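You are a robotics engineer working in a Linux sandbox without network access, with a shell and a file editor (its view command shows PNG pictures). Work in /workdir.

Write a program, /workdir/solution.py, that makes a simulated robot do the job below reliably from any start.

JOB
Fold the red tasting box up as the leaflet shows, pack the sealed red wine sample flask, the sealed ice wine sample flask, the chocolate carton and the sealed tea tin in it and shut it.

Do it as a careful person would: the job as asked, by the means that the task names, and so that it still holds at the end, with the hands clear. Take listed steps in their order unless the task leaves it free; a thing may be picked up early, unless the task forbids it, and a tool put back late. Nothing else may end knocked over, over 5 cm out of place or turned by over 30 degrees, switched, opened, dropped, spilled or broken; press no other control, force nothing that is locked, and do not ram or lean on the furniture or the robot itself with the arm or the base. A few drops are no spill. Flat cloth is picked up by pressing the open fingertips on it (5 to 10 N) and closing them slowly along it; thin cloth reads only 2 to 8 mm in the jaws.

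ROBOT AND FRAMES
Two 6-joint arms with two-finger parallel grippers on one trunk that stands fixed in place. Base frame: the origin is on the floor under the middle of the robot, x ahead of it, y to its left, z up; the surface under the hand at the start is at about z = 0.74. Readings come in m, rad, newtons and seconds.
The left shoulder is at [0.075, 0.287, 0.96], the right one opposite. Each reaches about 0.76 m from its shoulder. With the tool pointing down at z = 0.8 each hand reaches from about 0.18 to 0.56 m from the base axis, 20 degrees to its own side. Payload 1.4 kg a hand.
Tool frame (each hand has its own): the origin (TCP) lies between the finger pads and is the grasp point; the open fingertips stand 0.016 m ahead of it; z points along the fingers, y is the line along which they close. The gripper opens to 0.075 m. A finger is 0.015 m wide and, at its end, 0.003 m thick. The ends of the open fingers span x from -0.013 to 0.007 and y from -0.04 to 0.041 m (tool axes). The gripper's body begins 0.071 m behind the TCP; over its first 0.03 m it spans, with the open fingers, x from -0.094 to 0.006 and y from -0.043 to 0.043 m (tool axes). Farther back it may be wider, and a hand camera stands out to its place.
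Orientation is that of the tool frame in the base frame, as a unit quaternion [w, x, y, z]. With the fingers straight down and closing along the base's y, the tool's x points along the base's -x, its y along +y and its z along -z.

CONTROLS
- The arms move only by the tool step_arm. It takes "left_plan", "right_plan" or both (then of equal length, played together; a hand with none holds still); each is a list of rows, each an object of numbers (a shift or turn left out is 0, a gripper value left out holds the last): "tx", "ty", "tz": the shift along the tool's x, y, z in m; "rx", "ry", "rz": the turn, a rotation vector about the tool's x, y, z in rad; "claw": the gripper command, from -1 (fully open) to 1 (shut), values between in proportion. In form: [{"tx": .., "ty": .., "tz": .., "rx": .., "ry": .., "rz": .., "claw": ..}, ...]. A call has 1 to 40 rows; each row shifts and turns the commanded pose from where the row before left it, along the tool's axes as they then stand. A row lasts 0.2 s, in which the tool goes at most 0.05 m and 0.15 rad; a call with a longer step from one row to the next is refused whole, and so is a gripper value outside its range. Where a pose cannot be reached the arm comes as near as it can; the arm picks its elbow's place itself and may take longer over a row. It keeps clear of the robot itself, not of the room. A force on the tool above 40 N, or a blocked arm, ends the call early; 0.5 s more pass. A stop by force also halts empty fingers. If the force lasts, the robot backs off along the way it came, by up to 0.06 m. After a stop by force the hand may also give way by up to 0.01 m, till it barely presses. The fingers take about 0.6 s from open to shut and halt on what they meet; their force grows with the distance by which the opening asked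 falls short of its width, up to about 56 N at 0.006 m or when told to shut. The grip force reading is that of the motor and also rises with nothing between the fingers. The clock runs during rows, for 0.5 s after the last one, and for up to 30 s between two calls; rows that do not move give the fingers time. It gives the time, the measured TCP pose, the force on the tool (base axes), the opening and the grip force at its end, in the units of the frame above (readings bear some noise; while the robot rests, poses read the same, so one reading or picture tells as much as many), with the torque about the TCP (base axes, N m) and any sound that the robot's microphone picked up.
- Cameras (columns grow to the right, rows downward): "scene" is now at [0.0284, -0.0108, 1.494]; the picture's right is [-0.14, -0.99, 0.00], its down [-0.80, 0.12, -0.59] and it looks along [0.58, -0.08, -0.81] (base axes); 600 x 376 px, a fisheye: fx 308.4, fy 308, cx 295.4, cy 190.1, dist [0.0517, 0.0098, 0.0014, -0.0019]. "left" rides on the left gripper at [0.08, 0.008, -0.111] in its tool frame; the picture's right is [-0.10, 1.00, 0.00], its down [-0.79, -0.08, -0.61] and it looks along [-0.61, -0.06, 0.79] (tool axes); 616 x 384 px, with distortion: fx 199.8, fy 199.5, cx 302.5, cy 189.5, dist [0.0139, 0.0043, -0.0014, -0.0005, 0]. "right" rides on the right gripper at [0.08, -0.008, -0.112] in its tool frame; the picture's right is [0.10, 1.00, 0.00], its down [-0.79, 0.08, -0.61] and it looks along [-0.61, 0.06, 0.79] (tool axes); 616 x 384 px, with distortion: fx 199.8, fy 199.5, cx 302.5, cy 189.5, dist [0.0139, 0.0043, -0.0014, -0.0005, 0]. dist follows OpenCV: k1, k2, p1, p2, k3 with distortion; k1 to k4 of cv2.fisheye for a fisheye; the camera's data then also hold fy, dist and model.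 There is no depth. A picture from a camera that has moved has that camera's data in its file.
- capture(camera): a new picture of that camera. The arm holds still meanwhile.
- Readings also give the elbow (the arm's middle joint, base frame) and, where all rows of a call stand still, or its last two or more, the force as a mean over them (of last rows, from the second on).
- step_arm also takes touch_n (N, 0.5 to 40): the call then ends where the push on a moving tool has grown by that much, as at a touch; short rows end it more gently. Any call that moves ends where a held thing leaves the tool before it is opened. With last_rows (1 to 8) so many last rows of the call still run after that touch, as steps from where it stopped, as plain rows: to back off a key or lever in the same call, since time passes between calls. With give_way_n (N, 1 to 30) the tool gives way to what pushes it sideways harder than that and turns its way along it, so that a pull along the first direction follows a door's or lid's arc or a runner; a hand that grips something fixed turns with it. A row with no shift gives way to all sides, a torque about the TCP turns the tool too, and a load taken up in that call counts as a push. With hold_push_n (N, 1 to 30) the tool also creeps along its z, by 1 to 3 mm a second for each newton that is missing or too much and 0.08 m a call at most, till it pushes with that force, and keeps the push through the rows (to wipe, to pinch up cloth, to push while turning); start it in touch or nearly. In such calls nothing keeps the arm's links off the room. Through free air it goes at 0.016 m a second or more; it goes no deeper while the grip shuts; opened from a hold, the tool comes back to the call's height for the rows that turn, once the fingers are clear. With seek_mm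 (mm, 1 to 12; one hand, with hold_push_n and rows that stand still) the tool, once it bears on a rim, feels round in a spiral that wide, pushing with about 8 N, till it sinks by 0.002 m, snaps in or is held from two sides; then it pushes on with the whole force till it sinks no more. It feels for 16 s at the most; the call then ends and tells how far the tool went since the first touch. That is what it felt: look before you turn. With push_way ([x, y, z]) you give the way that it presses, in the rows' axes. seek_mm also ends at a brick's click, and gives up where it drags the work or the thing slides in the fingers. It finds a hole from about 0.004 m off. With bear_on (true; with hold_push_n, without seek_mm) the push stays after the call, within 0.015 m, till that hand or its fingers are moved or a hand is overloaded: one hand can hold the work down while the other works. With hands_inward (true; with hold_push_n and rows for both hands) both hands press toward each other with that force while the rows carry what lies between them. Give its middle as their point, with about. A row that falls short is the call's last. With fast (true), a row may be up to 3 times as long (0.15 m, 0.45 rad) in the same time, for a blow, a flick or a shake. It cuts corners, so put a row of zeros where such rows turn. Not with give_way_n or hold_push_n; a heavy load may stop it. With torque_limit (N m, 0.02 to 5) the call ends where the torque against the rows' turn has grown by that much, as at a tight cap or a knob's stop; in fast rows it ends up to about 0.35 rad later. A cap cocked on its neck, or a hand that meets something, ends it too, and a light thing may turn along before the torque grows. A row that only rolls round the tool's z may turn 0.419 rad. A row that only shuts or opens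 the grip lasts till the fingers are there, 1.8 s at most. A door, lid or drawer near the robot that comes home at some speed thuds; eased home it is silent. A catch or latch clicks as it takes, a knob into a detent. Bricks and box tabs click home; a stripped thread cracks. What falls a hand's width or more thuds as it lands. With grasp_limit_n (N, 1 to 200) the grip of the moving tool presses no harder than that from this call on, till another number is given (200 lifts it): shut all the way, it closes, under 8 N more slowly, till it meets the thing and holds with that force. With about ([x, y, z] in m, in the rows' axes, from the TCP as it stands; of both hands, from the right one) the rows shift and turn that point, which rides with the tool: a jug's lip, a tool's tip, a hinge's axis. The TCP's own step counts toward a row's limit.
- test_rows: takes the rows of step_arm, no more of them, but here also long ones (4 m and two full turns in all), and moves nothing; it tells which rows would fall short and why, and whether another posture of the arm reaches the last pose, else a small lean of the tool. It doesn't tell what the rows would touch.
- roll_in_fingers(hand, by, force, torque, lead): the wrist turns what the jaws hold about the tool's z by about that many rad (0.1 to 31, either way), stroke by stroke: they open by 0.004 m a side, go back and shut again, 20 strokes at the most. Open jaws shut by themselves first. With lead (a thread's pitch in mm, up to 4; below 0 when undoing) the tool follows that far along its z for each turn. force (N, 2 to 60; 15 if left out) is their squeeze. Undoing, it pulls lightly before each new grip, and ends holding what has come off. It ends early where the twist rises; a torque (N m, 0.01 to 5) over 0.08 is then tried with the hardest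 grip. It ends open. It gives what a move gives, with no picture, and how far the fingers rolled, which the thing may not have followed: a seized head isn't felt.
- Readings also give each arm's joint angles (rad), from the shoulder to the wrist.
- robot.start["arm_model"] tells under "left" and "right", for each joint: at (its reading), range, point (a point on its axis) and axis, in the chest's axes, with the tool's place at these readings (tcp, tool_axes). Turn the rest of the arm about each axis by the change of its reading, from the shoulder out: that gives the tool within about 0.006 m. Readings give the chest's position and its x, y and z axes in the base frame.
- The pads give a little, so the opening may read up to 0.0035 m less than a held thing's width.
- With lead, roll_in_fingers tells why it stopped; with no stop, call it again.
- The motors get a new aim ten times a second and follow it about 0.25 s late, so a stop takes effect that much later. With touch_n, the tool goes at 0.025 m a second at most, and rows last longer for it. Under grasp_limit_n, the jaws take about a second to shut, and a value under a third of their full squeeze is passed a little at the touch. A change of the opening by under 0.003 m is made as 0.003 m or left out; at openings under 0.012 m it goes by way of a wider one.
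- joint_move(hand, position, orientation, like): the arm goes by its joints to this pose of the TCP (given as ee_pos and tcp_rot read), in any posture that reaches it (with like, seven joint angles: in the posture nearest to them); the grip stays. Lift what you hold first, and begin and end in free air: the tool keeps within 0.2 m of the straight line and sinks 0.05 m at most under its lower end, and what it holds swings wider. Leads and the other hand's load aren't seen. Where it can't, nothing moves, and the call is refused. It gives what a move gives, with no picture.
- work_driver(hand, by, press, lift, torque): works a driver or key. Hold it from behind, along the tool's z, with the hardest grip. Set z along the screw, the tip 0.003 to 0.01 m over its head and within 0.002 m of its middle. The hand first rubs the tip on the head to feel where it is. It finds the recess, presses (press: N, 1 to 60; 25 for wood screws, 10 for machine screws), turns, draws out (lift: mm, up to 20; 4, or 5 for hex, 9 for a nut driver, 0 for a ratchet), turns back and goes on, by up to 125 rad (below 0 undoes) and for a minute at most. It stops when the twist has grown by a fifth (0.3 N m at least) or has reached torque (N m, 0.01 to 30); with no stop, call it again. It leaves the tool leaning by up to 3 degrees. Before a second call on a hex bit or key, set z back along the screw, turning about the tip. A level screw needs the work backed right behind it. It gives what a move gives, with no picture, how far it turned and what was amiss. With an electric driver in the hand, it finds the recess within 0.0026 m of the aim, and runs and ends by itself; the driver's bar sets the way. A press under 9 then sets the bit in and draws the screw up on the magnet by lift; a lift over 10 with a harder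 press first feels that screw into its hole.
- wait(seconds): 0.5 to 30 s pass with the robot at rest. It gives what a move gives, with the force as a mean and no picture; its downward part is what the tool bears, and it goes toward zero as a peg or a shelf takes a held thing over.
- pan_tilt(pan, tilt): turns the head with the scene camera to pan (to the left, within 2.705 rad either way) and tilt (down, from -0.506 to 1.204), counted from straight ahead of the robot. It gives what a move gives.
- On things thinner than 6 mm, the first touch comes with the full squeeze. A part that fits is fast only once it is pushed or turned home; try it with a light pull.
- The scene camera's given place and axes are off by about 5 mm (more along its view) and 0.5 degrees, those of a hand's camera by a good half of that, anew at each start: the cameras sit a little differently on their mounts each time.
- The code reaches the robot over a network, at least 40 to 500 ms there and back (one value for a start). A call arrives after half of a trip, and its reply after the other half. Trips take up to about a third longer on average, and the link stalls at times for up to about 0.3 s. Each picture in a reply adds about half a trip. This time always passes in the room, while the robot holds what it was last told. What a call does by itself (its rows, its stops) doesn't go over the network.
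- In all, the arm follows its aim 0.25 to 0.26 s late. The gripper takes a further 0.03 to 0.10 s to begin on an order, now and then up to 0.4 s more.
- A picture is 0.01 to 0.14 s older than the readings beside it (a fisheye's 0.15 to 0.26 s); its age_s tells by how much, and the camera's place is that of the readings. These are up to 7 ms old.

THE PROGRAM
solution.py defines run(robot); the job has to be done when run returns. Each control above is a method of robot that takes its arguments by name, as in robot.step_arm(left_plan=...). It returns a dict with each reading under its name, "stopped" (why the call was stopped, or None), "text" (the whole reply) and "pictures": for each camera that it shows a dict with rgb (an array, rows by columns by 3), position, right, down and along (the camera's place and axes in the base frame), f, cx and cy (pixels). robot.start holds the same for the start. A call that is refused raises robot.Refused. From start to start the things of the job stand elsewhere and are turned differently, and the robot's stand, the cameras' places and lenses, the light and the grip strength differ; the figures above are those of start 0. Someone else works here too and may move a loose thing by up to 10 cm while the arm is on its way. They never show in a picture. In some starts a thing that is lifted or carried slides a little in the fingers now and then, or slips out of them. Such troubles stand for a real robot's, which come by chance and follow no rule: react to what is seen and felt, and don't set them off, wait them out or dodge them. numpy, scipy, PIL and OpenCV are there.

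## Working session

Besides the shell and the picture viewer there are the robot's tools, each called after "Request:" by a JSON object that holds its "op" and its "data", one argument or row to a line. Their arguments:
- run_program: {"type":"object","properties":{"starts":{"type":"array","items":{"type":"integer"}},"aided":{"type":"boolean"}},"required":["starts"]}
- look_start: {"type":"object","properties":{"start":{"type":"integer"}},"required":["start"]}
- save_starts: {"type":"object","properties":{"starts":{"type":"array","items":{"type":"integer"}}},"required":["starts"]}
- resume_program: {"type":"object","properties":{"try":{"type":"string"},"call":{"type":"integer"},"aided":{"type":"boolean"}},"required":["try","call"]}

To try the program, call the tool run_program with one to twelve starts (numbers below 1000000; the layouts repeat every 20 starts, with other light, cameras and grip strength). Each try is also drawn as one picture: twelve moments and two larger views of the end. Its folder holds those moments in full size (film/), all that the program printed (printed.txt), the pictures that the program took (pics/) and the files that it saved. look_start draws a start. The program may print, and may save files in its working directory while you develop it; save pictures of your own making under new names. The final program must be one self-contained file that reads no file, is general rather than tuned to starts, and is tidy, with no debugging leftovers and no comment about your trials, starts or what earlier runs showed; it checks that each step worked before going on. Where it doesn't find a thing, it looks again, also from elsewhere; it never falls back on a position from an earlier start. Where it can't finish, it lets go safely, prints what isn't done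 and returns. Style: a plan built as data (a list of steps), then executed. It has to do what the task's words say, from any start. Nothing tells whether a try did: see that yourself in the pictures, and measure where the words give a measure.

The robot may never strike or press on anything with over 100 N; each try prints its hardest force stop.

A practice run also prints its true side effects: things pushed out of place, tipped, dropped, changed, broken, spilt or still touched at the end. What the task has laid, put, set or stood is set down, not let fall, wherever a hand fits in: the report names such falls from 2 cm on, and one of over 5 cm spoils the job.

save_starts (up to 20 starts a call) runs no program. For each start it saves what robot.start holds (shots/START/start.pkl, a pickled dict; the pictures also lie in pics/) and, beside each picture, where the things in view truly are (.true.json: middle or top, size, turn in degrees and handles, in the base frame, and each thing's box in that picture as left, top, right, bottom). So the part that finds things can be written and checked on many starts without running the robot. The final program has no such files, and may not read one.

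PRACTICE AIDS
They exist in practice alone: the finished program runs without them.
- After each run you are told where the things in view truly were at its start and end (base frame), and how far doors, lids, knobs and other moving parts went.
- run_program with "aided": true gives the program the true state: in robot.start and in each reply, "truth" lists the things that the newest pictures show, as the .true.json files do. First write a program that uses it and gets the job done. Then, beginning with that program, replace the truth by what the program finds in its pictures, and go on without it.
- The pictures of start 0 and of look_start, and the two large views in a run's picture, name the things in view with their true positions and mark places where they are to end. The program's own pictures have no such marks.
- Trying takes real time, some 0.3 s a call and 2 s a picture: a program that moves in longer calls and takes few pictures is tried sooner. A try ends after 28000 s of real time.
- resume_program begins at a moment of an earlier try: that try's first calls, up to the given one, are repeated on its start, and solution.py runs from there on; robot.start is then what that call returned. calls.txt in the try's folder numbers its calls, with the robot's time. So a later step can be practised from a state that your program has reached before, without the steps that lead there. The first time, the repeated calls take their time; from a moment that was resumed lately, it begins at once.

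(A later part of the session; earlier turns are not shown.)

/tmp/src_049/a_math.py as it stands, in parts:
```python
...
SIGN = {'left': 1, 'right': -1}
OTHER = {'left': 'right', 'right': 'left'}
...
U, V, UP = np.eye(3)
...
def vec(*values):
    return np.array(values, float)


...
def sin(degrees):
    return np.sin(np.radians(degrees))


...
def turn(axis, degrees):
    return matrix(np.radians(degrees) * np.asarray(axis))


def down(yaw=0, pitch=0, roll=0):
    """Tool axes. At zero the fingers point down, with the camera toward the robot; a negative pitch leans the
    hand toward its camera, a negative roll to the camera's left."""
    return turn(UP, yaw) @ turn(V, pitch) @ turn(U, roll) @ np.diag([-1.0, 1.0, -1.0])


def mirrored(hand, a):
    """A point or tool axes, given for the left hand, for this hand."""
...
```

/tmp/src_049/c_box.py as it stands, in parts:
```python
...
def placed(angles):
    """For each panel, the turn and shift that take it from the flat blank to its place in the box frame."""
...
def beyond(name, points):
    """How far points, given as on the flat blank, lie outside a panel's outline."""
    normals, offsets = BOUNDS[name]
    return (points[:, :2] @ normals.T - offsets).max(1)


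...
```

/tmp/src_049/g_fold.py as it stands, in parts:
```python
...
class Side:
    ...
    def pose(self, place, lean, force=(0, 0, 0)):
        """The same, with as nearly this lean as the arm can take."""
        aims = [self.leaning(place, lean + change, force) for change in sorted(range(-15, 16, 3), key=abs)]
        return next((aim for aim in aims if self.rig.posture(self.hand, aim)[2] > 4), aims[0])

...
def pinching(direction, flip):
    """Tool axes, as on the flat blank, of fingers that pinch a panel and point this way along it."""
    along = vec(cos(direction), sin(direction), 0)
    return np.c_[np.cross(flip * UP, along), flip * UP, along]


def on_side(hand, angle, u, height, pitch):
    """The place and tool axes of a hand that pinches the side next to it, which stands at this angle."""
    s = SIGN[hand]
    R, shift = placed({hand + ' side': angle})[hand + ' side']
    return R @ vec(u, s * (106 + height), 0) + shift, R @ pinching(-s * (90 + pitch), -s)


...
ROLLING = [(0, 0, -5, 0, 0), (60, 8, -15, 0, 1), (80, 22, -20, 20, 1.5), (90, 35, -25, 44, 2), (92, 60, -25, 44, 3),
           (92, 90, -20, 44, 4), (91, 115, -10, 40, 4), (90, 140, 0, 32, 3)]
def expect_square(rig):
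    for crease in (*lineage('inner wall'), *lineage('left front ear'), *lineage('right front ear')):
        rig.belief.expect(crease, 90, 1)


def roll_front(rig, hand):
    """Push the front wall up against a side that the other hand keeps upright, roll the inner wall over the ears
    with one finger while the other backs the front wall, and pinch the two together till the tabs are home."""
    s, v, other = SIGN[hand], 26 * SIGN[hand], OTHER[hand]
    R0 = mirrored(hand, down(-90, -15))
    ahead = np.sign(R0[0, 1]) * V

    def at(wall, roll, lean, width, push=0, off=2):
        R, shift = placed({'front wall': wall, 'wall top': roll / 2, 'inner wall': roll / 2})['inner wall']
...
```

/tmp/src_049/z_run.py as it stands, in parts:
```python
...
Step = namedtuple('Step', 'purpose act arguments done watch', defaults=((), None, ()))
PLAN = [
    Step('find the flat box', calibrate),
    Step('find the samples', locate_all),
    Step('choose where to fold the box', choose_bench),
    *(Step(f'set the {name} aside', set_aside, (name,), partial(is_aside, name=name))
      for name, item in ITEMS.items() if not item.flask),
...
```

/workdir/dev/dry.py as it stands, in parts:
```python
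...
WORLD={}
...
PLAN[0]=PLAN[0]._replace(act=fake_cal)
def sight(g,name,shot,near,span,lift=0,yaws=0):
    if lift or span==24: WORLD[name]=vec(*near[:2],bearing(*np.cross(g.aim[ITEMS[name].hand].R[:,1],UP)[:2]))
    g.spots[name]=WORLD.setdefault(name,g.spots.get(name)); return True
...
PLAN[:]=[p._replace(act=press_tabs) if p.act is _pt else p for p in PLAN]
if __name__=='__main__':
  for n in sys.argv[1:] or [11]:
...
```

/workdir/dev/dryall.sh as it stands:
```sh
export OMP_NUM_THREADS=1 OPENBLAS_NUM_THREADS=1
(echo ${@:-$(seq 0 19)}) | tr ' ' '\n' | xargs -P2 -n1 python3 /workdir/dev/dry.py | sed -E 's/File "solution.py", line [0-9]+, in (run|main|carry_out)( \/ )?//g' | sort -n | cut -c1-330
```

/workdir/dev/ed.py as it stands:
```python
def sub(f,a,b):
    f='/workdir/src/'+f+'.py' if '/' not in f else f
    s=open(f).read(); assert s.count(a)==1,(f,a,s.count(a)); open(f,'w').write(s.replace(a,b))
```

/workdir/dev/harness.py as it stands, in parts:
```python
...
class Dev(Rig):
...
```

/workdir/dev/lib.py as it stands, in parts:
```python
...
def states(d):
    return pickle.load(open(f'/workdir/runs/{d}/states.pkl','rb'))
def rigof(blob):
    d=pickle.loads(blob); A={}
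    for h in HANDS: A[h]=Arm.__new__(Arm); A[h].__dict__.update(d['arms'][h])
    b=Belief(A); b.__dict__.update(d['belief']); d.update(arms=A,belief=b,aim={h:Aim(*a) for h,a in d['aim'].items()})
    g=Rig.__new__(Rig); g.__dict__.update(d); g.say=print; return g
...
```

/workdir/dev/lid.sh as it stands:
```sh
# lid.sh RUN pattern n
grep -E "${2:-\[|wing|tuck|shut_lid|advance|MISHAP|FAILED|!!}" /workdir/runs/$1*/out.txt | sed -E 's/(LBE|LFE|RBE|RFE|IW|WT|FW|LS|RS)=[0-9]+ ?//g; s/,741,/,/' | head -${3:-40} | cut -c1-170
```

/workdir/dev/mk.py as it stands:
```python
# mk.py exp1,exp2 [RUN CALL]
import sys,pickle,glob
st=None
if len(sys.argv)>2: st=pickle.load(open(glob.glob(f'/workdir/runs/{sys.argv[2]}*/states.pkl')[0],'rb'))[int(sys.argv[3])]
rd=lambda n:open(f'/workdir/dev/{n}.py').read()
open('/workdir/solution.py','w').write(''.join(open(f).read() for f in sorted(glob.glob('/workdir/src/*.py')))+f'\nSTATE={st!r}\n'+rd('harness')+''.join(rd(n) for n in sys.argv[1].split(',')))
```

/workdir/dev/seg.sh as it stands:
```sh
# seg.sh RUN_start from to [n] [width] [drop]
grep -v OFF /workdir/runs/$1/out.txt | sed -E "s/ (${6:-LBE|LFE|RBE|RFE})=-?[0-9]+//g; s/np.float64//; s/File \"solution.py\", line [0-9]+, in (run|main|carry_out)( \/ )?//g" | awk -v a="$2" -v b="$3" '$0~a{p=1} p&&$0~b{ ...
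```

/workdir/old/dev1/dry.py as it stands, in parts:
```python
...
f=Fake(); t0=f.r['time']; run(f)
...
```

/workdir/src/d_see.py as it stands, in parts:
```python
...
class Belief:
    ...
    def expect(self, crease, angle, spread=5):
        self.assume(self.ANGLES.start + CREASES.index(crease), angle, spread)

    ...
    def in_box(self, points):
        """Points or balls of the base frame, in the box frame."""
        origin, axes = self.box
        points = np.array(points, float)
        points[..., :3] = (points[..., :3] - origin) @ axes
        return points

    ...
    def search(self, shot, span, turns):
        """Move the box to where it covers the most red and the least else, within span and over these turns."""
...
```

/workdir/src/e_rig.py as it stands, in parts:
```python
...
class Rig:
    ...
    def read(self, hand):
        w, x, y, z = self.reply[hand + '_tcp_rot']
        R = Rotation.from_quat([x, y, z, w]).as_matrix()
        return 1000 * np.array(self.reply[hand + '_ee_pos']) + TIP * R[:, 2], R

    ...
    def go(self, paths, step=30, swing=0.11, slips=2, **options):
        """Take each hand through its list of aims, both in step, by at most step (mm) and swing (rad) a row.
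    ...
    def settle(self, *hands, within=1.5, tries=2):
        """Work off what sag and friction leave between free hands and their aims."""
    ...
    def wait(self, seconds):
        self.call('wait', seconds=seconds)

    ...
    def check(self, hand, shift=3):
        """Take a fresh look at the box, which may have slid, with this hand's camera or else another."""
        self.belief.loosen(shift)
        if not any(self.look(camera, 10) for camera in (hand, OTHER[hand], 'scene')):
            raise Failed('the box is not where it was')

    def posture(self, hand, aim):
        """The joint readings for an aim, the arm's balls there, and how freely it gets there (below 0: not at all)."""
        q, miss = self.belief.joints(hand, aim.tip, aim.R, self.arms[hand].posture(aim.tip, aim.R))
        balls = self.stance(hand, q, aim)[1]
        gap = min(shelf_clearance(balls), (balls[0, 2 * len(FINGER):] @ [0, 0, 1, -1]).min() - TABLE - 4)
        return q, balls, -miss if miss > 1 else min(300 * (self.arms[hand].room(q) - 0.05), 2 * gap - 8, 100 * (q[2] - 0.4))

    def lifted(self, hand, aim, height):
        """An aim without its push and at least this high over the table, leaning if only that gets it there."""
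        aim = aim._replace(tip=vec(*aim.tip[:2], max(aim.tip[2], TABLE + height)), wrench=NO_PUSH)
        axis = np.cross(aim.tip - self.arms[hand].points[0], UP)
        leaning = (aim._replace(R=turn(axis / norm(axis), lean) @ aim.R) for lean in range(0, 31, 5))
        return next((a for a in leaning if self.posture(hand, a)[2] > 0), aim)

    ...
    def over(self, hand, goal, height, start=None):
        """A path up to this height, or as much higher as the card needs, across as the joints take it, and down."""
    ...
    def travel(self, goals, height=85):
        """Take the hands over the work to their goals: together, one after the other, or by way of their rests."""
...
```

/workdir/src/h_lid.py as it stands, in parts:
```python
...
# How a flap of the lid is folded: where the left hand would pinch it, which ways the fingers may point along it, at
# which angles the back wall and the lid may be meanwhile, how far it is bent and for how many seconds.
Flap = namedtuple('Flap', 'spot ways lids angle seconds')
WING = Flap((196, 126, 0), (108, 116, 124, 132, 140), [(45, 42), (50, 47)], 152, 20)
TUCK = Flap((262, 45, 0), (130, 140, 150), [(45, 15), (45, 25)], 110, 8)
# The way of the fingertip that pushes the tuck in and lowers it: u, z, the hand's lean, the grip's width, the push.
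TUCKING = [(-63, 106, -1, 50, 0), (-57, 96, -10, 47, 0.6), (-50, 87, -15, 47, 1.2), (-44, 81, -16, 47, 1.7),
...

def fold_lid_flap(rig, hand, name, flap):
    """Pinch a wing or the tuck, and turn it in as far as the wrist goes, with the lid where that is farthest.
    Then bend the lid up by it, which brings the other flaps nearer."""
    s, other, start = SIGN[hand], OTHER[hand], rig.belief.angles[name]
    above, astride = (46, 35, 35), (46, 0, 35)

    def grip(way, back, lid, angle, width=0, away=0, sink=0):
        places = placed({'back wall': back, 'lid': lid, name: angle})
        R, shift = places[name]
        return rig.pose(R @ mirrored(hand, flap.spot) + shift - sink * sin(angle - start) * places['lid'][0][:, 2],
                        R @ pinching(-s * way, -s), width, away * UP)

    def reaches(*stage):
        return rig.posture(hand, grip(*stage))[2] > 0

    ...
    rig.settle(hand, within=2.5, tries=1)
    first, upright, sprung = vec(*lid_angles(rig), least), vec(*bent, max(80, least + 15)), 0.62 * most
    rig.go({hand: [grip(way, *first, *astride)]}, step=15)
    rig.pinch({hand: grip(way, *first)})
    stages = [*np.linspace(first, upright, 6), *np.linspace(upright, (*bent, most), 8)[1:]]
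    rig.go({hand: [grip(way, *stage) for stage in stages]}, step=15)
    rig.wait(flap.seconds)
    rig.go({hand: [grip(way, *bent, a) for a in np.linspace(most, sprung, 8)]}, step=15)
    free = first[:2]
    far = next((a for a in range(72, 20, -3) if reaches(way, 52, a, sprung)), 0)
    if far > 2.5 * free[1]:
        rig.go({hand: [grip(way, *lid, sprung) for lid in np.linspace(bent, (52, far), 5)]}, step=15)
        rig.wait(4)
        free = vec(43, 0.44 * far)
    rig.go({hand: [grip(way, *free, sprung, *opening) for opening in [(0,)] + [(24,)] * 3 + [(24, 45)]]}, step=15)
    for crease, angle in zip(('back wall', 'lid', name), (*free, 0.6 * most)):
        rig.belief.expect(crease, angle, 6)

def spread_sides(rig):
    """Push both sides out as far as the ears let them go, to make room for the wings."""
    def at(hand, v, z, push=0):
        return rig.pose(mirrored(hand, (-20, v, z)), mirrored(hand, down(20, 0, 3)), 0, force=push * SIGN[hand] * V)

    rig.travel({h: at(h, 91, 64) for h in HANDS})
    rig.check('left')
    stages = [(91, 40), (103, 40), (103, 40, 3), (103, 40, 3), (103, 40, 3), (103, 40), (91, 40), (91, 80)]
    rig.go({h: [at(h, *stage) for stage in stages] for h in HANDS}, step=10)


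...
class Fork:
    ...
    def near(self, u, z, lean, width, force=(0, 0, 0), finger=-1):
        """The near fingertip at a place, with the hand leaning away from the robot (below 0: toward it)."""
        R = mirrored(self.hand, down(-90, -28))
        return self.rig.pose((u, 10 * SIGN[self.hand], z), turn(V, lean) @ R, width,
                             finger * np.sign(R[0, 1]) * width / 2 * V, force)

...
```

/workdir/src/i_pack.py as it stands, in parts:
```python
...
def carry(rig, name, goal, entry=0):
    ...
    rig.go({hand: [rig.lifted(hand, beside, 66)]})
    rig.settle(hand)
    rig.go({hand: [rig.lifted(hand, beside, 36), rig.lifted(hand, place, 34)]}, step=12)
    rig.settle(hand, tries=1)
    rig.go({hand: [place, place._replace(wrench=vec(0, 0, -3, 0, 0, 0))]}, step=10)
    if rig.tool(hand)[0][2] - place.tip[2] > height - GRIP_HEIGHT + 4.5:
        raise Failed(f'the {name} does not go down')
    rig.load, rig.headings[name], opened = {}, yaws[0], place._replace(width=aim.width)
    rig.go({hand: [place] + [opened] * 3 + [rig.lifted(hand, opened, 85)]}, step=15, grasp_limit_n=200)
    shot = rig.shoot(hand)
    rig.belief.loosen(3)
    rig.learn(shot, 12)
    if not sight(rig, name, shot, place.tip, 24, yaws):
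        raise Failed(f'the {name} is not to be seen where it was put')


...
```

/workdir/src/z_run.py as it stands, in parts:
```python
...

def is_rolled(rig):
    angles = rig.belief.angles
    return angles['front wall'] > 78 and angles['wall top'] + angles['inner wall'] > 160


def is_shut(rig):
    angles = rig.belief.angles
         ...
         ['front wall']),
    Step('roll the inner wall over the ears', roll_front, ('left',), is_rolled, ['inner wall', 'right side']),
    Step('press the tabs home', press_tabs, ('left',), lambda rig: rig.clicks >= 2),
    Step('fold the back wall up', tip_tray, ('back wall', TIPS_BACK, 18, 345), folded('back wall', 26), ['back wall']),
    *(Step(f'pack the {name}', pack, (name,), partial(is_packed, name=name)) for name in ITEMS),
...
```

```bash
cd /workdir; python3 - <<'EOF'
exec(open('dev/ed.py').read())
sub('i_pack',"    rig.go({hand: [place] + [opened] * 3 + [rig.lifted(hand, opened, 85)]}, step=15, grasp_limit_n=200)\n",
"    rig.go({hand: [place] + [opened] * 3})\n    rig.go({hand: [rig.lifted(hand, opened, 85)]}, step=15, grasp_limit_n=200)\n")
s=open('src/g_fold.py').read()
a=s.index('def roll_front(')
s=s[:a]+'''def astride_front(rig, hand, v, z, width):
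    return rig.pose(mirrored(hand, (-63, v, z)), mirrored(hand, down(-90, -15)), width)


def roll_front(rig, hand):
    """Push the front wall up against a side that the other hand keeps upright, roll the inner wall over the ears
    with one finger while the other backs the front wall, and pinch the two together. The fingers stay astride them."""
    s, v, other = SIGN[hand], 26 * SIGN[hand], OTHER[hand]
    R0 = mirrored(hand, down(-90, -15))
    ahead = np.sign(R0[0, 1]) * V

    def at(wall, roll, lean, width, push=0, off=2):
        R, shift = placed({'front wall': wall, 'wall top': roll / 2, 'inner wall': roll / 2})['inner wall']
        edge = R @ vec(-171.5, v, -off) + shift
        aims = [rig.pose(edge + 15 * turn(V, max(wall + roll, 104 + angle)) @ U, turn(V, angle) @ R0, width,
                         ahead * width / 2, push * R[:, 2]) for angle in range(lean, lean + 31, 3)]
        return next((aim for aim in aims if rig.posture(hand, aim)[2] > 4), aims[0])

    def side(angle, width, lift=0, push=0):
        return rig.pose(*on_side(other, angle, 12, 29 + lift, 5), width, force=push * vec(0, s * 0.5, -1))

    def backed(z, width, lean=0, push=0):
        return rig.pose((-66, v, z), turn(V, lean) @ R0, width, -ahead * max(width, 6) / 2, -push * UP)

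    angles = rig.belief.angles
    wall, roll, now = angles['front wall'], angles['wall top'] + angles['inner wall'], angles[other + ' side']
    first = sum(w + r < wall + roll + 15 for w, r, *_ in ROLLING[1:-1])
    stages = [(wall, roll, *ROLLING[first][2:4], 0, off) for off in (14, 2)]
    stages += [(max(w, wall), max(r, roll), *how) for w, r, *how in ROLLING[first + 1:]]
    rig.travel({hand: at(*stages[0]), other: side(now, 24, 35)}, 110)
    rig.check(other)
    rig.go({other: [side(now, 24, 30)]})
    rig.settle(other, within=2.5, tries=1)
    rig.go({other: [side(now, 24)]}, step=15)
    rig.pinch({other: side(90, 0)})
    rig.go({other: [side(92, 0, 0, 6)]})
    rig.belief.expect(other + ' side', 91, 2)
    rig.check(hand)
    rig.go({hand: [at(*stage) for stage in stages]}, step=12)
    rig.go({hand: [backed(4, 26, 0, 10)]}, step=12)
    rig.go({hand: [backed(7, 24), backed(8, 14)]}, step=12)
    rig.go({hand: [backed(8, 0, -3), backed(8, 0, -8), backed(8, 0)]}, step=12)
    rig.wait(2)
    expect_square(rig)
    rig.go({hand: [astride_front(rig, hand, 26, 10, 14)] * 3 + [astride_front(rig, hand, 66, 12, 14)]}, step=12)
    rig.go({other: [side(90, 20)] * 3 + [side(90, 20, 40)]})


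def close_front(rig, hand):
    """Roll the inner wall in. Pinch it lightly, which brings its tabs over their slots, and press it till they click."""
    other, pinch = OTHER[hand], partial(astride_front, rig, hand, 66)

    def press(z, force=0):
        return rig.pose(mirrored(other, (-62, 62, z)), turn(V, 8) @ mirrored(other, down(-10, 0, -8)), 0, force=-force * UP)

    if is_rolled(rig):
        rig.travel({hand: pinch(68, 30), other: press(66)})
        rig.check(hand)
        rig.go({hand: [pinch(58, 30), pinch(12, 30)]}, step=15)
    else:
        roll_front(rig, hand)
        rig.travel({other: press(66)})
    rig.settle(hand)
    rig.go({hand: [rig.aim[hand]._replace(width=0)] * 2}, grasp_limit_n=8)
    rig.check(other)
    rig.go({other: [press(60)]})
    rig.settle(other)
    rig.go({other: [press(53, 20)]})
    rig.go({hand: [pinch(12, 24)] * 2})
    for force in (24, 28):
        if rig.clicks < 2:
            rig.go({other: [press(53, force)]})
    rig.go({hand: [pinch(80, 24)]}, grasp_limit_n=200)
    rig.go({other: [press(53), press(85)]})
    expect_square(rig)


def is_rolled(rig):
    angles = rig.belief.angles
    return angles['front wall'] > 78 and angles['wall top'] + angles['inner wall'] > 160


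def is_latched(rig):
    """Tabs that have been pressed a few times and keep the wall rolled are home, even if no click was heard."""
    return is_rolled(rig) and (rig.clicks >= 2 or rig.attempt >= 2)


'''
open('src/g_fold.py','w').write(s)
sub('z_run','''def is_rolled(rig):
    angles = rig.belief.angles
    return angles['front wall'] > 78 and angles['wall top'] + angles['inner wall'] > 160


''','')
sub('z_run','''    Step('roll the inner wall over the ears', roll_front, ('left',), is_rolled, ['inner wall', 'right side']),
    Step('press the tabs home', press_tabs, ('left',), lambda rig: rig.clicks >= 2),
''','''    Step('roll the inner wall in and press its tabs home', close_front, ('left',), is_latched,
         ['inner wall', 'right side']),
''')
EOF
sh dev/seg.sh 049_start32 "== .*roll" "zzz" 40 190; echo; sh dev/seg.sh 049_start35 "== .*roll" "== .*back wall" 40 170
```

```text
== #161 roll the inner wall over the ears 
#163 roll_front r 11,-111,28 e -1,-1,-1 F 1,0,0 w24 | FW=38 LS=83 RS=83 B380,0,741,0,0
#164 pinch r 9,-106,28 e -3,0,-2 F -2,-2,0 w1 | FW=38 LS=83 RS=89 B380,-2,741,0,0
#165 roll_front r 11,-98,27 e -1,7,-3 F -1,-3,5 w1 | FW=38 LS=83 RS=90 B382,5,741,0,0
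#167 roll_front l -59,25,29 e -6,-1,1 F -2,3,4 w32 | FW=89 IW=45 LS=90 RS=90 WT=100 B381,6,741,0,0
#168 roll_front l -55,30,2 e -2,4,-2 F -1,0,11 w26 | FW=89 IW=62 LS=90 RS=90 WT=100 B381,6,741,0,0
#169 !! [('stopped in row 5 (left hand)', 'the held thing left the tool; the commanded pose is now the measured one')]
#170 go l -59,27,5 e 0,1,-3 F 2,-1,-2 w15 r 9,-100,27 e -1,9,-3 F -4,-3,8 w1 | FW=89 IW=94 LS=89 RS=90 WT=79 B382,7,741,0,0
#170 roll_front l -59,27,5 e 0,1,-3 F 2,-1,-2 w15 | FW=89 IW=94 LS=89 RS=90 WT=79 B382,7,741,0,0
#171 roll_front l -66,31,7 e -3,5,-1 F -2,2,-1 w6 | FW=90 IW=106 LS=89 RS=91 WT=74 B377,12,743,1,1
#173 roll_front l -65,25,71 e -2,-1,-4 F 2,-2,-1 w26 r 7,-103,62 e -5,3,-8 F 0,0,0 w20 | FW=88 IW=84 LS=88 RS=88 WT=72 B367,9,791,2,11
#174 !! [('stopped in row 14 (right hand)', 'the arm was blocked; the commanded pose is now the measured one')]
#174 MISHAP a move was cut short (stopped in row 14 (right hand): the arm was blocked; the commanded pose is now the measured one)
#175 let_go l -39,32,131 e -2,11,-6 F 0,1,0 w32 r 51,-72,102 e -11,1,0 F 1,1,-1 w15 | FW=52 IW=60 LS=85 RS=85 WT=51 B382,37,751,36,5
#177 pinned l -38,20,133 e -1,-1,-4 F 0,-1,0 w32 r 58,-70,100 e -4,2,-2 F -2,-1,0 w15 | FW=52 IW=60 LS=85 RS=85 WT=51 B382,37,751,36,5
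#179 REVISED FW 90->60 WT 90->66 IW 90->66
FAILED fit: searching
#179 REVISED FW 90->42 WT 90->54 IW 90->54
#179 [inner wall,right side] t=451 est FW=38 IW=47 LS=90 RS=83 WT=47 B394,42,35 | true LS=85 RS=85 WT=51 B382,37,751,36,5
FAILED fit: searching
#183 REVISED FW 38->36 WT 47->30 IW 47->30
FAILED fit: searching
FAILED fit: searching
#183 REVISED FW 38->36 WT 47->30 IW 47->30
#183 MISHAP the box does not look as it should
#184 let_go l 78,169,99 e -1,-1,0 F 0,0,0 w14 r -132,-128,95 e 1,2,-2 F 0,0,0 w14 | FW=52 IW=60 LS=85 RS=85 WT=51 B382,37,751,36,5
#186 pinned l 78,169,99 e -1,-1,0 F -2,0,-1 w14 r -133,-128,94 e 0,2,-2 F 2,0,0 w14 | FW=52 IW=60 LS=85 RS=85 WT=51 B382,37,751,36,5
#188 [inner wall,right side] t=482 est FW=38 IW=44 LS=89 RS=82 WT=46 B394,42,35 | true IW=60 LS=85 RS=85 WT=51 B382,37,751,36,5
FAILED fit: searching
#192 REVISED FW 38->36 WT 46->30 IW 44->30
FAILED fit: searching
FAILED fit: searching
#192 REVISED FW 38->36 WT 46->30 IW 44->30
#192 MISHAP the box does not look as it should
#193 let_go l 79,166,99 e -1,-1,0 F 0,1,0 w14 r -134,-126,95 e -1,2,-2 F 0,0,0 w14 | FW=52 IW=60 LS=85 RS=85 WT=51 B382,37,751,36,5
#195 pinned l 79,167,98 e -1,-1,-1 F 1,0,1 w14 r -135,-126,95 e -2,2,-2 F 1,0,1 w14 | FW=52 IW=60 LS=85 RS=85 WT=51 B382,37,751,36,5
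#197 [inner wall,right side] t=512 est FW=38 IW=43 LS=89 RS=82 WT=46 B394,42,35 | true IW=60 LS=85 RS=85 WT=51 B382,37,751,36,5
FAILED fit: searching
#201 REVISED FW 38->36 WT 46->30 IW 43->30
FAILED fit: searching

== #205 roll the inner wall over the ears 
#207 roll_front r 11,-111,31 e -1,-1,2 F 0,0,0 w24 | FW=38 LS=83 RS=84 B373,-8,741,0,0
#208 pinch r 9,-106,30 e -3,0,0 F -1,-1,0 w1 | FW=38 LS=82 RS=89 B374,-9,741,0,0
#209 roll_front r 11,-96,29 e -1,9,-1 F -3,-3,8 w1 | FW=38 LS=82 RS=90 B374,-2,741,0,0
#211 roll_front l -57,26,28 e -5,0,0 F 0,2,3 w33 | FW=90 IW=40 LS=91 RS=90 WT=103 B374,-1,741,0,0
#212 roll_front l -55,30,3 e -2,4,-1 F 0,-1,11 w26 | FW=90 IW=58 LS=91 RS=90 WT=102 B374,-1,741,0,0
#213 roll_front l -58,29,4 e 1,3,-4 F 1,0,0 w14 | FW=89 IW=92 LS=89 RS=90 WT=79 B375,-1,741,0,0
#214 roll_front l -65,31,6 e -2,5,-2 F -2,3,0 w6 | FW=90 IW=101 LS=89 RS=91 WT=80 B372,2,743,1,1
#216 roll_front l -63,27,70 e 0,1,-5 F 0,0,-2 w26 r 8,-106,65 e -4,0,-4 F -1,0,-1 w20 | FW=90 IW=97 LS=89 RS=91 WT=82 B372,2,741,1,0
#220 [inner wall,right side] t=447 est FW=89 IW=93 LS=90 RS=91 WT=91 B377,3,1 | true FW=90 IW=97 LS=89 RS=91 WT=82 B372,2,741,1,0
== #220 press the tabs home 
#224 press_tabs l -64,65,12 e -1,-1,0 F 0,1,1 w30 r -63,-62,62 e -1,0,2 F 0,0,0 w0 | FW=90 IW=97 LS=89 RS=91 WT=82 B372,2,741,1,0
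#227 press_tabs l -65,66,10 e -2,0,-2 F 1,-1,0 w6 | FW=90 IW=98 LS=89 RS=91 WT=83 B369,2,741,1,0
#228 !! [('heard', 'click, click')]
#228 press_tabs r -62,-64,52 e 0,-2,-1 F 2,0,23 w0 | FW=90 IW=92 LS=89 RS=91 WT=89 B369,2,741,1,0
#229 press_tabs l -65,65,10 e -2,-1,-2 F 0,0,0 w24 | FW=90 IW=86 LS=90 RS=91 WT=93 B369,2,741,1,0
#230 press_tabs r -63,-62,81 e -1,0,-4 F 1,0,0 w0 l -67,67,75 e -4,1,-5 F 0,0,-3 w24 | FW=90 IW=85 LS=90 RS=91 WT=94 B369,2,741,1,0
```

```bash
cd /workdir; grep -c close_front src/*.py | grep -v :0; for s in 28 33 35; do grep -E "^(left wing|right wing|tuck)|\[lid|\[drawn" runs/049_start$s/out.txt | sed -E 's/ (LBE|LFE|RBE|RFE|FW|IW|WT|LS|RS)=-?[0-9]+//g' | cut -c1-150; echo; done
cat > /tmp/t.py <<'EOF'
exec(open('/workdir/dev/lib.py').read())
import re
for d in ('049_start35','049_start28','049_start33'):
    S=states(d); o=open(f'/workdir/runs/{d}/out.txt').read(); c=int(re.search(r'== #(\d+) fold the left wing',o)[1]); rig=rigof(S[c])
    for hand,name,flap in (('left','left wing',WING),('right','right wing',WING),('right','tuck',TUCK)):
        s=SIGN[hand]; other=OTHER[hand]
        ob=rig.belief.in_box(rig.posture(other,rig.pose((-25,-96*s,51),mirrored(other,down(0,0,-60)),0))[1][0])
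        def grip(way,back,lid,angle):
            R,shift=placed({'back wall':back,'lid':lid,name:angle})[name]
            return rig.pose(R@mirrored(hand,flap.spot)+shift,R@pinching(-s*way,-s),0)
        def gap(back,lid):
            pl=placed({'back wall':back,'lid':lid,'left wing':0 if name=='left wing' else 88}); g=[]
            for n in ('lid',other+' wing','tuck'):
                R,sh=pl[n]; f=(ob[:,:3]-sh)@R; g.append((np.hypot(np.maximum(beyond(n,f),0),f[:,2])-ob[:,3]).min())
            return round(min(g))
        for la in ([(36,92),(30,92),(22,92)] if flap is WING else [(22,48),(22,66),(30,60)]):
            B=[next((a for a in range(87,40,-3) if rig.posture(hand,grip(w,a,*la))[2]>0),0) for w in flap.ways]
            print(d[-2:],name,la,B,[gap(b,la[0]) for b in B])
EOF
python3 /tmp/t.py
```

```text
src/g_fold.py:1
src/z_run.py:1
left wing 116 (45, 42) 144.0 30
#310 [lid,left wing] t=715 est BW=41 L=25 LW=84 B342,1,-1 | true BW=41 LW=86 B339,6,741,0,0
left wing 140 (45, 42) 152.0 84
#325 [lid,left wing] t=779 est BW=42 L=27 LW=87 B342,1,-1 | true BW=42 L=28 LW=90 B339,5,741,-1,0
right wing 140 (45, 42) 152.0 5
#341 [lid,right wing] t=849 est BW=42 L=28 LW=87 RW=87 B342,0,-1 | true BW=42 LW=90 RW=90 B339,5,741,0,0
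tuck 140 (45, 15) 110.0 15
#354 [lid,tuck] t=894 est BW=33 L=35 LW=88 RW=88 T=62 B343,1,0 | true LW=90 RW=90 B340,6,741,0,0
#368 [lid,tuck] t=938 est BW=28 L=53 LW=88 RW=88 T=36 B322,4,3 | true LW=90 RW=90 T=62 B318,8,741,4,0
#372 [lid,tuck] t=945 est BW=40 L=38 LW=88 RW=88 T=62 B321,4,3 | true LW=90 RW=90 B318,8,741,4,0
#379 [drawn] t=968 est BW=86 L=56 LW=88 RW=88 T=62 B321,3,3 | true BW=85 L=57 LW=90 RW=90 T=62 B318,8,741,4,0
#392 [lid,tuck] t=1014 est BW=91 L=88 LW=88 RW=88 T=82 B311,4,4 | true BW=90 L=92 LW=90 RW=90 T=89

left wing 116 (45, 42) 140.0 30
#291 [lid,left wing] t=571 est BW=40 L=27 LW=83 B344,-3,-1 | true BW=41 LW=84 B342,-5,741,-2,0
left wing 132 (45, 42) 152.0 83
#307 [lid,left wing] t=631 est BW=39 L=28 LW=89 B345,-5,-2 | true BW=41 LW=91 B343,-6,741,-3,0
right wing 140 (50, 47) 152.0 20
#323 [lid,right wing] t=693 est BW=41 L=27 LW=88 RW=88 B345,-5,-2 | true LW=91 RW=91 B343,-6,741,-3,0
tuck 130 (45, 15) 110.0 20
#337 [lid,tuck] t=735 est BW=32 L=37 LW=89 RW=88 T=59 B345,-5,-2 | true LW=91 RW=91 B343,-5,741,-3,0
#347 [drawn] t=764 est BW=86 L=56 LW=89 RW=89 T=59 B346,-5,-2 | true BW=85 L=56 LW=91 RW=91 T=60 B344,-6,741,-3,0
#353 [lid,tuck] t=774 est BW=31 L=44 LW=89 RW=89 T=59 B346,-5,-2 | true LW=91 RW=91 B344,-6,741,-3,0
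#357 [lid,tuck] t=780 est BW=40 L=36 LW=89 RW=89 T=60 B346,-5,-2 | true LW=91 RW=91 B344,-6,741,-3,0
#364 [drawn] t=800 est BW=88 L=56 LW=89 RW=89 T=60 B346,-6,-2 | true BW=87 L=57 LW=91 RW=91 T=59 B344,-6,741,-3,0
#370 [lid,tuck] t=810 est BW=32 L=44 LW=89 RW=89 T=60 B346,-5,-2 | true LW=91 RW=91 B344,-6,741,-3,0
#374 [lid,tuck] t=816 est BW=41 L=36 LW=89 RW=89 T=60 B346,-5,-2 | true LW=91 RW=91 B344,-6,741,-3,0
#380 [drawn] t=835 est BW=89 L=56 LW=89 RW=89 T=60 B346,-6,-2 | true BW=88 L=57 LW=91 RW=91 T=60 B344,-6,741,-3,0
#386 [lid,tuck] t=844 est BW=33 L=45 LW=89 RW=89 T=60 B346,-5,-2 | true LW=91 RW=91 B344,-6,741,-3,0
#390 [lid,tuck] t=851 est BW=42 L=37 LW=88 RW=89 T=60 B345,-5,-2 | true LW=91 RW=91 B344,-6,741,-3,0
#396 [drawn] t=869 est BW=88 L=55 LW=88 RW=89 T=60 B346,-6,-2 | true BW=87 L=56 LW=91 RW=91 T=60 B344,-6,741,-3,0
#402 [lid,tuck] t=880 est BW=33 L=45 LW=88 RW=89 T=60 B346,-5,-2 | true LW=91 RW=91 B344,-6,741,-3,0
#406 [lid,tuck] t=886 est BW=42 L=37 LW=88 RW=89 T=60 B345,-5,-2 | true LW=91 RW=91 B344,-6,741,-3,0

left wing 116 (45, 42) 142.0 30
#331 [lid,left wing] t=681 est BW=41 L=27 LW=83 B344,4,1 | true BW=42 LW=85 B340,2,741,1,0
left wing 140 (45, 42) 152.0 83
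#347 [lid,left wing] t=743 est BW=41 L=27 LW=87 B344,3,1 | true BW=42 LW=90 B340,1,741,0,0
right wing 140 (45, 42) 152.0 10
#363 [lid,right wing] t=808 est BW=41 L=27 LW=87 RW=87 B343,2,0 | true LW=90 RW=90 B339,1,741,0,0
tuck 130 (45, 15) 110.0 10
#376 [lid,tuck] t=851 est BW=34 L=34 LW=87 RW=88 T=60 B343,2,0 | true LW=90 RW=90 B339,2,741,0,0
#386 [drawn] t=882 est BW=86 L=56 LW=87 RW=88 T=61 B345,3,0 | true BW=84 L=57 LW=90 RW=90 T=61 B339,2,741,0,0
#399 [lid,tuck] t=925 est BW=88 L=90 LW=87 RW=88 T=77 B335,3,1 | true BW=88 L=94 LW=90 RW=90 T=86

35 left wing (36, 92) [63, 72, 81, 87, 84] [8, -3, -12, -10, -8]
35 left wing (30, 92) [72, 78, 87, 87, 87] [-1, -4, -8, -8, -8]
35 left wing (22, 92) [78, 87, 87, 87, 87] [-2, -10, -10, -10, -10]
35 right wing (36, 92) [66, 72, 81, 87, 87] [23, 20, 14, 9, 9]
35 right wing (30, 92) [72, 78, 87, 87, 87] [22, 19, 13, 13, 13]
35 right wing (22, 92) [78, 87, 87, 87, 87] [22, 17, 17, 17, 17]
35 tuck (22, 48) [87, 87, 87] [17, 17, 17]
35 tuck (22, 66) [78, 81, 81] [22, 21, 21]
35 tuck (30, 60) [75, 78, 78] [21, 19, 19]
28 left wing (36, 92) [63, 72, 78, 87, 84] [8, -3, -9, -10, -8]
28 left wing (30, 92) [69, 78, 84, 87, 87] [4, -4, -11, -8, -8]
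28 left wing (22, 92) [78, 87, 87, 87, 87] [-2, -10, -10, -10, -10]
28 right wing (36, 92) [66, 72, 81, 84, 81] [23, 20, 14, 12, 14]
28 right wing (30, 92) [72, 78, 87, 87, 84] [22, 19, 13, 13, 15]
28 right wing (22, 92) [78, 87, 87, 87, 87] [22, 17, 17, 17, 17]
28 tuck (22, 48) [87, 87, 87] [17, 17, 17]
28 tuck (22, 66) [78, 78, 81] [22, 22, 21]
28 tuck (30, 60) [75, 75, 78] [21, 21, 19]
33 left wing (36, 92) [63, 72, 78, 84, 81] [8, -3, -9, -8, -12]
33 left wing (30, 92) [69, 78, 84, 87, 84] [4, -4, -11, -8, -11]
33 left wing (22, 92) [78, 87, 87, 87, 87] [-2, -10, -10, -10, -10]
33 right wing (36, 92) [66, 72, 81, 87, 84] [23, 20, 14, 9, 12]
33 right wing (30, 92) [72, 78, 87, 87, 87] [22, 19, 13, 13, 13]
33 right wing (22, 92) [81, 87, 87, 87, 87] [21, 17, 17, 17, 17]
33 tuck (22, 48) [87, 87, 87] [17, 17, 17]
33 tuck (22, 66) [78, 81, 84] [22, 21, 19]
33 tuck (30, 60) [75, 78, 81] [21, 19, 18]
```

```bash
cd /workdir; cat > /tmp/t.py <<'EOF'
exec(open('/workdir/dev/lib.py').read())
import re
for d in ('049_start35','049_start28'):
    S=states(d); o=open(f'/workdir/runs/{d}/out.txt').read(); c=int(re.search(r'== #(\d+) fold the left wing',o)[1]); rig=rigof(S[c])
    for hand,name,flap in (('left','left wing',WING),('right','right wing',WING),('right','tuck',TUCK)):
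        s=SIGN[hand]
        def grip(way,back,lid,angle,width=0,away=0,sink=0):
            pl=placed({'back wall':back,'lid':lid,name:angle}); R,shift=pl[name]
            return rig.pose(R@mirrored(hand,flap.spot)+shift-sink*sin(angle)*pl['lid'][0][:,2],R@pinching(-s*way,-s),width,away*UP)
        ok=lambda *a: rig.posture(hand,grip(*a))[2]>0
        print(d[-2:],name,'far',[next((a for a in range(72,20,-3) if ok(w,52,a,90 if flap is WING else 68)),0) for w in flap.ways],
          *[(la,[next((a for a in range(0,41,5) if all(ok(w,*la,a,*h) for h in ((46,35,35),(46,0,35),()))),-1) for w in flap.ways]) for la in ((34,-3),(38,18),(41,22),(41,27))])
EOF
python3 /tmp/t.py; for s in 35 28; do sh dev/seg.sh 049_start$s "== .*left wing" "== .*spread" 70 150 "LBE|LFE|RBE|RFE|FW|IW|WT|LS|RS" | grep -E "fold_lid_flap" | sed -E 's/fold_lid_flap//; s/ F [-0-9,]+//' | grep -E "w1 " | cut -c1-90; echo; done
```

```text
35 left wing far [48, 54, 63, 69, 72] ((34, -3), [25, 35, -1, -1, -1]) ((38, 18), [10, 10, 15, 20, 35]) ((41, 22), [5, 5, 10, 10, 20]) ((41, 27), [5, 5, 5, 5, 10])
35 right wing far [48, 54, 63, 69, 72] ((34, -3), [25, -1, -1, -1, -1]) ((38, 18), [10, 10, 15, 25, 40]) ((41, 22), [5, 5, 10, 15, 20]) ((41, 27), [5, 5, 5, 10, 15])
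35 tuck far [45, 48, 51] ((34, -3), [-1, -1, -1]) ((38, 18), [30, 35, 40]) ((41, 22), [20, 25, 30]) ((41, 27), [15, 20, 25])
28 left wing far [48, 54, 63, 69, 72] ((34, -3), [25, 40, -1, -1, -1]) ((38, 18), [10, 10, 15, 25, 35]) ((41, 22), [5, 5, 10, 15, 20]) ((41, 27), [5, 5, 5, 5, 10])
28 right wing far [48, 54, 63, 69, 72] ((34, -3), [25, 35, -1, -1, -1]) ((38, 18), [10, 10, 15, 20, 35]) ((41, 22), [5, 5, 10, 10, 20]) ((41, 27), [5, 5, 5, 5, 10])
28 tuck far [45, 45, 48] ((34, -3), [-1, -1, -1]) ((38, 18), [25, 30, 35]) ((41, 22), [15, 20, 25]) ((41, 27), [10, 15, 20])
#322  l 90,86,121 e -1,3,4 w1 | BW=52 L=33 LW=141 B340,3,741,1,0
#324  l 83,104,119 e 1,2,1 w1 | L=40 LW=89 B340,3,741,1,0
#325  l 54,103,115 e 1,0,3 w1 | L=52 LW=88 B340,3,741,1,0
#338  l 96,82,121 e 1,2,4 w1 | L=40 LW=150 T=-17 B340,2,741,0,0
#340  l 86,100,119 e 4,-1,2 w1 | L=44 LW=95 T=-6 B340,2,741,0,0
#341  l 43,99,108 e 10,-1,14 w1 | L=68 LW=96 RW=-5 T=-6 B340,2,742,0,1
#354  r 92,-80,116 e -3,1,-1 w1 | L=38 LW=90 RW=150 T=-18 B340,1,742,0,0
#356  r 80,-100,113 e -2,0,-4 w1 | L=41 LW=90 RW=95 T=-7 B340,1,741,0,0
#357  r 40,-99,102 e 7,1,8 w1 | L=62 LW=90 RW=96 T=-7 B339,1,742,0,0
#369  r 140,-45,143 e 1,0,-4 w1 | L=36 RW=90 T=103 B339,1,741,0,0
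#371  r 146,-46,155 e -2,-1,-6 w1 | L=32 LW=90 RW=90 T=63 B339,2,741,0,0

#301  l 89,84,121 e -3,1,4 w1 | BW=53 L=33 LW=143 B339,6,741,0,0
#303  l 81,102,119 e -1,0,2 w1 | L=37 LW=90 B339,6,741,0,0
#304  l 52,102,115 e 0,-1,4 w1 | L=48 LW=90 B339,6,741,0,0
#316  l 93,82,120 e -2,1,3 w1 | BW=50 L=36 LW=151 T=-17 B339,5,741,-1,0
#318  l 83,101,118 e 1,1,0 w1 | L=40 LW=95 T=-6 B339,5,741,-1,0
#319  l 39,98,105 e 6,-2,11 w1 | L=63 LW=96 RW=-6 T=-6 B339,5,742,-1,0
#332  r 94,-78,117 e -1,2,0 w1 | L=40 LW=90 RW=151 T=-16 B339,5,741,-1,0
#334  r 82,-100,115 e 0,0,-3 w1 | L=44 LW=90 RW=95 T=-6 B339,5,741,-1,0
#335  r 44,-98,102 e 11,3,8 w1 | L=67 LW=90 RW=96 T=-6 B339,5,742,0,1
#347  r 144,-45,140 e 5,0,-7 w1 | BW=26 L=36 RW=90 T=106 B339,5,742,0,1
#349  r 148,-46,156 e 0,-1,-5 w1 | L=31 LW=90 RW=90 T=64 B340,6,742,0,0
```

```bash
cd /workdir; python3 - <<'EOF'
exec(open('dev/ed.py').read())
sub('h_lid','''# which angles the back wall and the lid may be meanwhile, how far it is bent and for how many seconds.
Flap = namedtuple('Flap', 'spot ways lids angle seconds')
WING = Flap((196, 126, 0), (108, 116, 124, 132, 140), [(45, 42), (50, 47)], 152, 20)
TUCK = Flap((262, 45, 0), (130, 140, 150), [(45, 15), (45, 25)], 110, 8)
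''','''# which angles the back wall and the lid may be meanwhile, how far it is bent, for how many seconds, and the angles
# of the lid and the flap while the back wall is raised afterward.
Flap = namedtuple('Flap', 'spot ways lids angle seconds raised')
WING = Flap((196, 126, 0), (108, 116, 124, 132, 140), [(45, 42), (50, 47)], 152, 20, (32, 92))
TUCK = Flap((262, 45, 0), (130, 140, 150), [(45, 15), (45, 25)], 110, 8, (22, 48))
''')
sub('h_lid','''    Then bend the lid up by it, which brings the other flaps nearer."""''','''    Then raise the back wall by it, so that this comes up readily when the lid is drawn over."""''')
sub('h_lid','''    def grip(way, back, lid, angle, width=0, away=0, sink=0):''','''    def grip(way, back, lid, angle, width=0, away=0, sink=0):''')
s=open('src/h_lid.py').read()
a=s.index('    free = first[:2]'); b=s.index('def spread_sides')
s=s[:a]+'''    highest = 87 if rig.belief.angles[other + ' wing'] > 45 else 60
    raised = (next((a for a in range(highest, 45, -3) if reaches(way, a, *flap.raised)), 45), *flap.raised)
    rig.go({hand: [grip(way, *stage) for stage in np.linspace((*bent, sprung), raised, 6)]}, step=15)
    rig.wait(6)
    rig.go({hand: [grip(way, *stage) for stage in np.linspace(raised, (*LID_AT_REST, sprung), 6)]}, step=15)
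    rig.go({hand: [grip(way, *LID_AT_REST, sprung, 24, away) for away in (0, 0, 0, 45)]}, step=15)
    for crease, angle in zip(('back wall', 'lid', name), (*LID_AT_REST, 0.6 * most)):
        rig.belief.expect(crease, angle, 6)


'''+s[b:]
s=s.replace("# The way of the fingertip that pushes","# The angles of the back wall and of the open lid when they are left to themselves.\nLID_AT_REST = (42, 22)\n# The way of the fingertip that pushes")
open('src/h_lid.py','w').write(s)
s=open('dev/dry.py').read()
a=s.index('def sight('); b=s.index("if __name__=='__main__'")
s=s[:a]+'''def sight(g,name,shot,near,span,yaws=0):
    if span==24: WORLD[name]=vec(*near[:2],yaws[0])
    g.spots[name]=WORLD.setdefault(name,g.spots.get(name)); return True
def find_item(*a): return None
Dev.learn=lambda s,*a,**k:True
_pt=close_front
def close_front(g,h): _pt(g,h); g.clicks=2
PLAN[:]=[p._replace(act=close_front) if p.act is _pt else p for p in PLAN]
'''+s[b:]
open('dev/dry.py','w').write(s)
EOF
python3 dev/mk.py e9; time sh dev/dryall.sh 0 1 3 9 10 11 12 13 15 17
```

```text
0  sim s 697
1  sim s 657
3  sim s 668
9  sim s 684
10  sim s 657
11  sim s 685
12  sim s 648
13  sim s 657
15  sim s 664
17  sim s 630
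real	4m17.891s
user	8m18.974s
sys	0m0.790s
```

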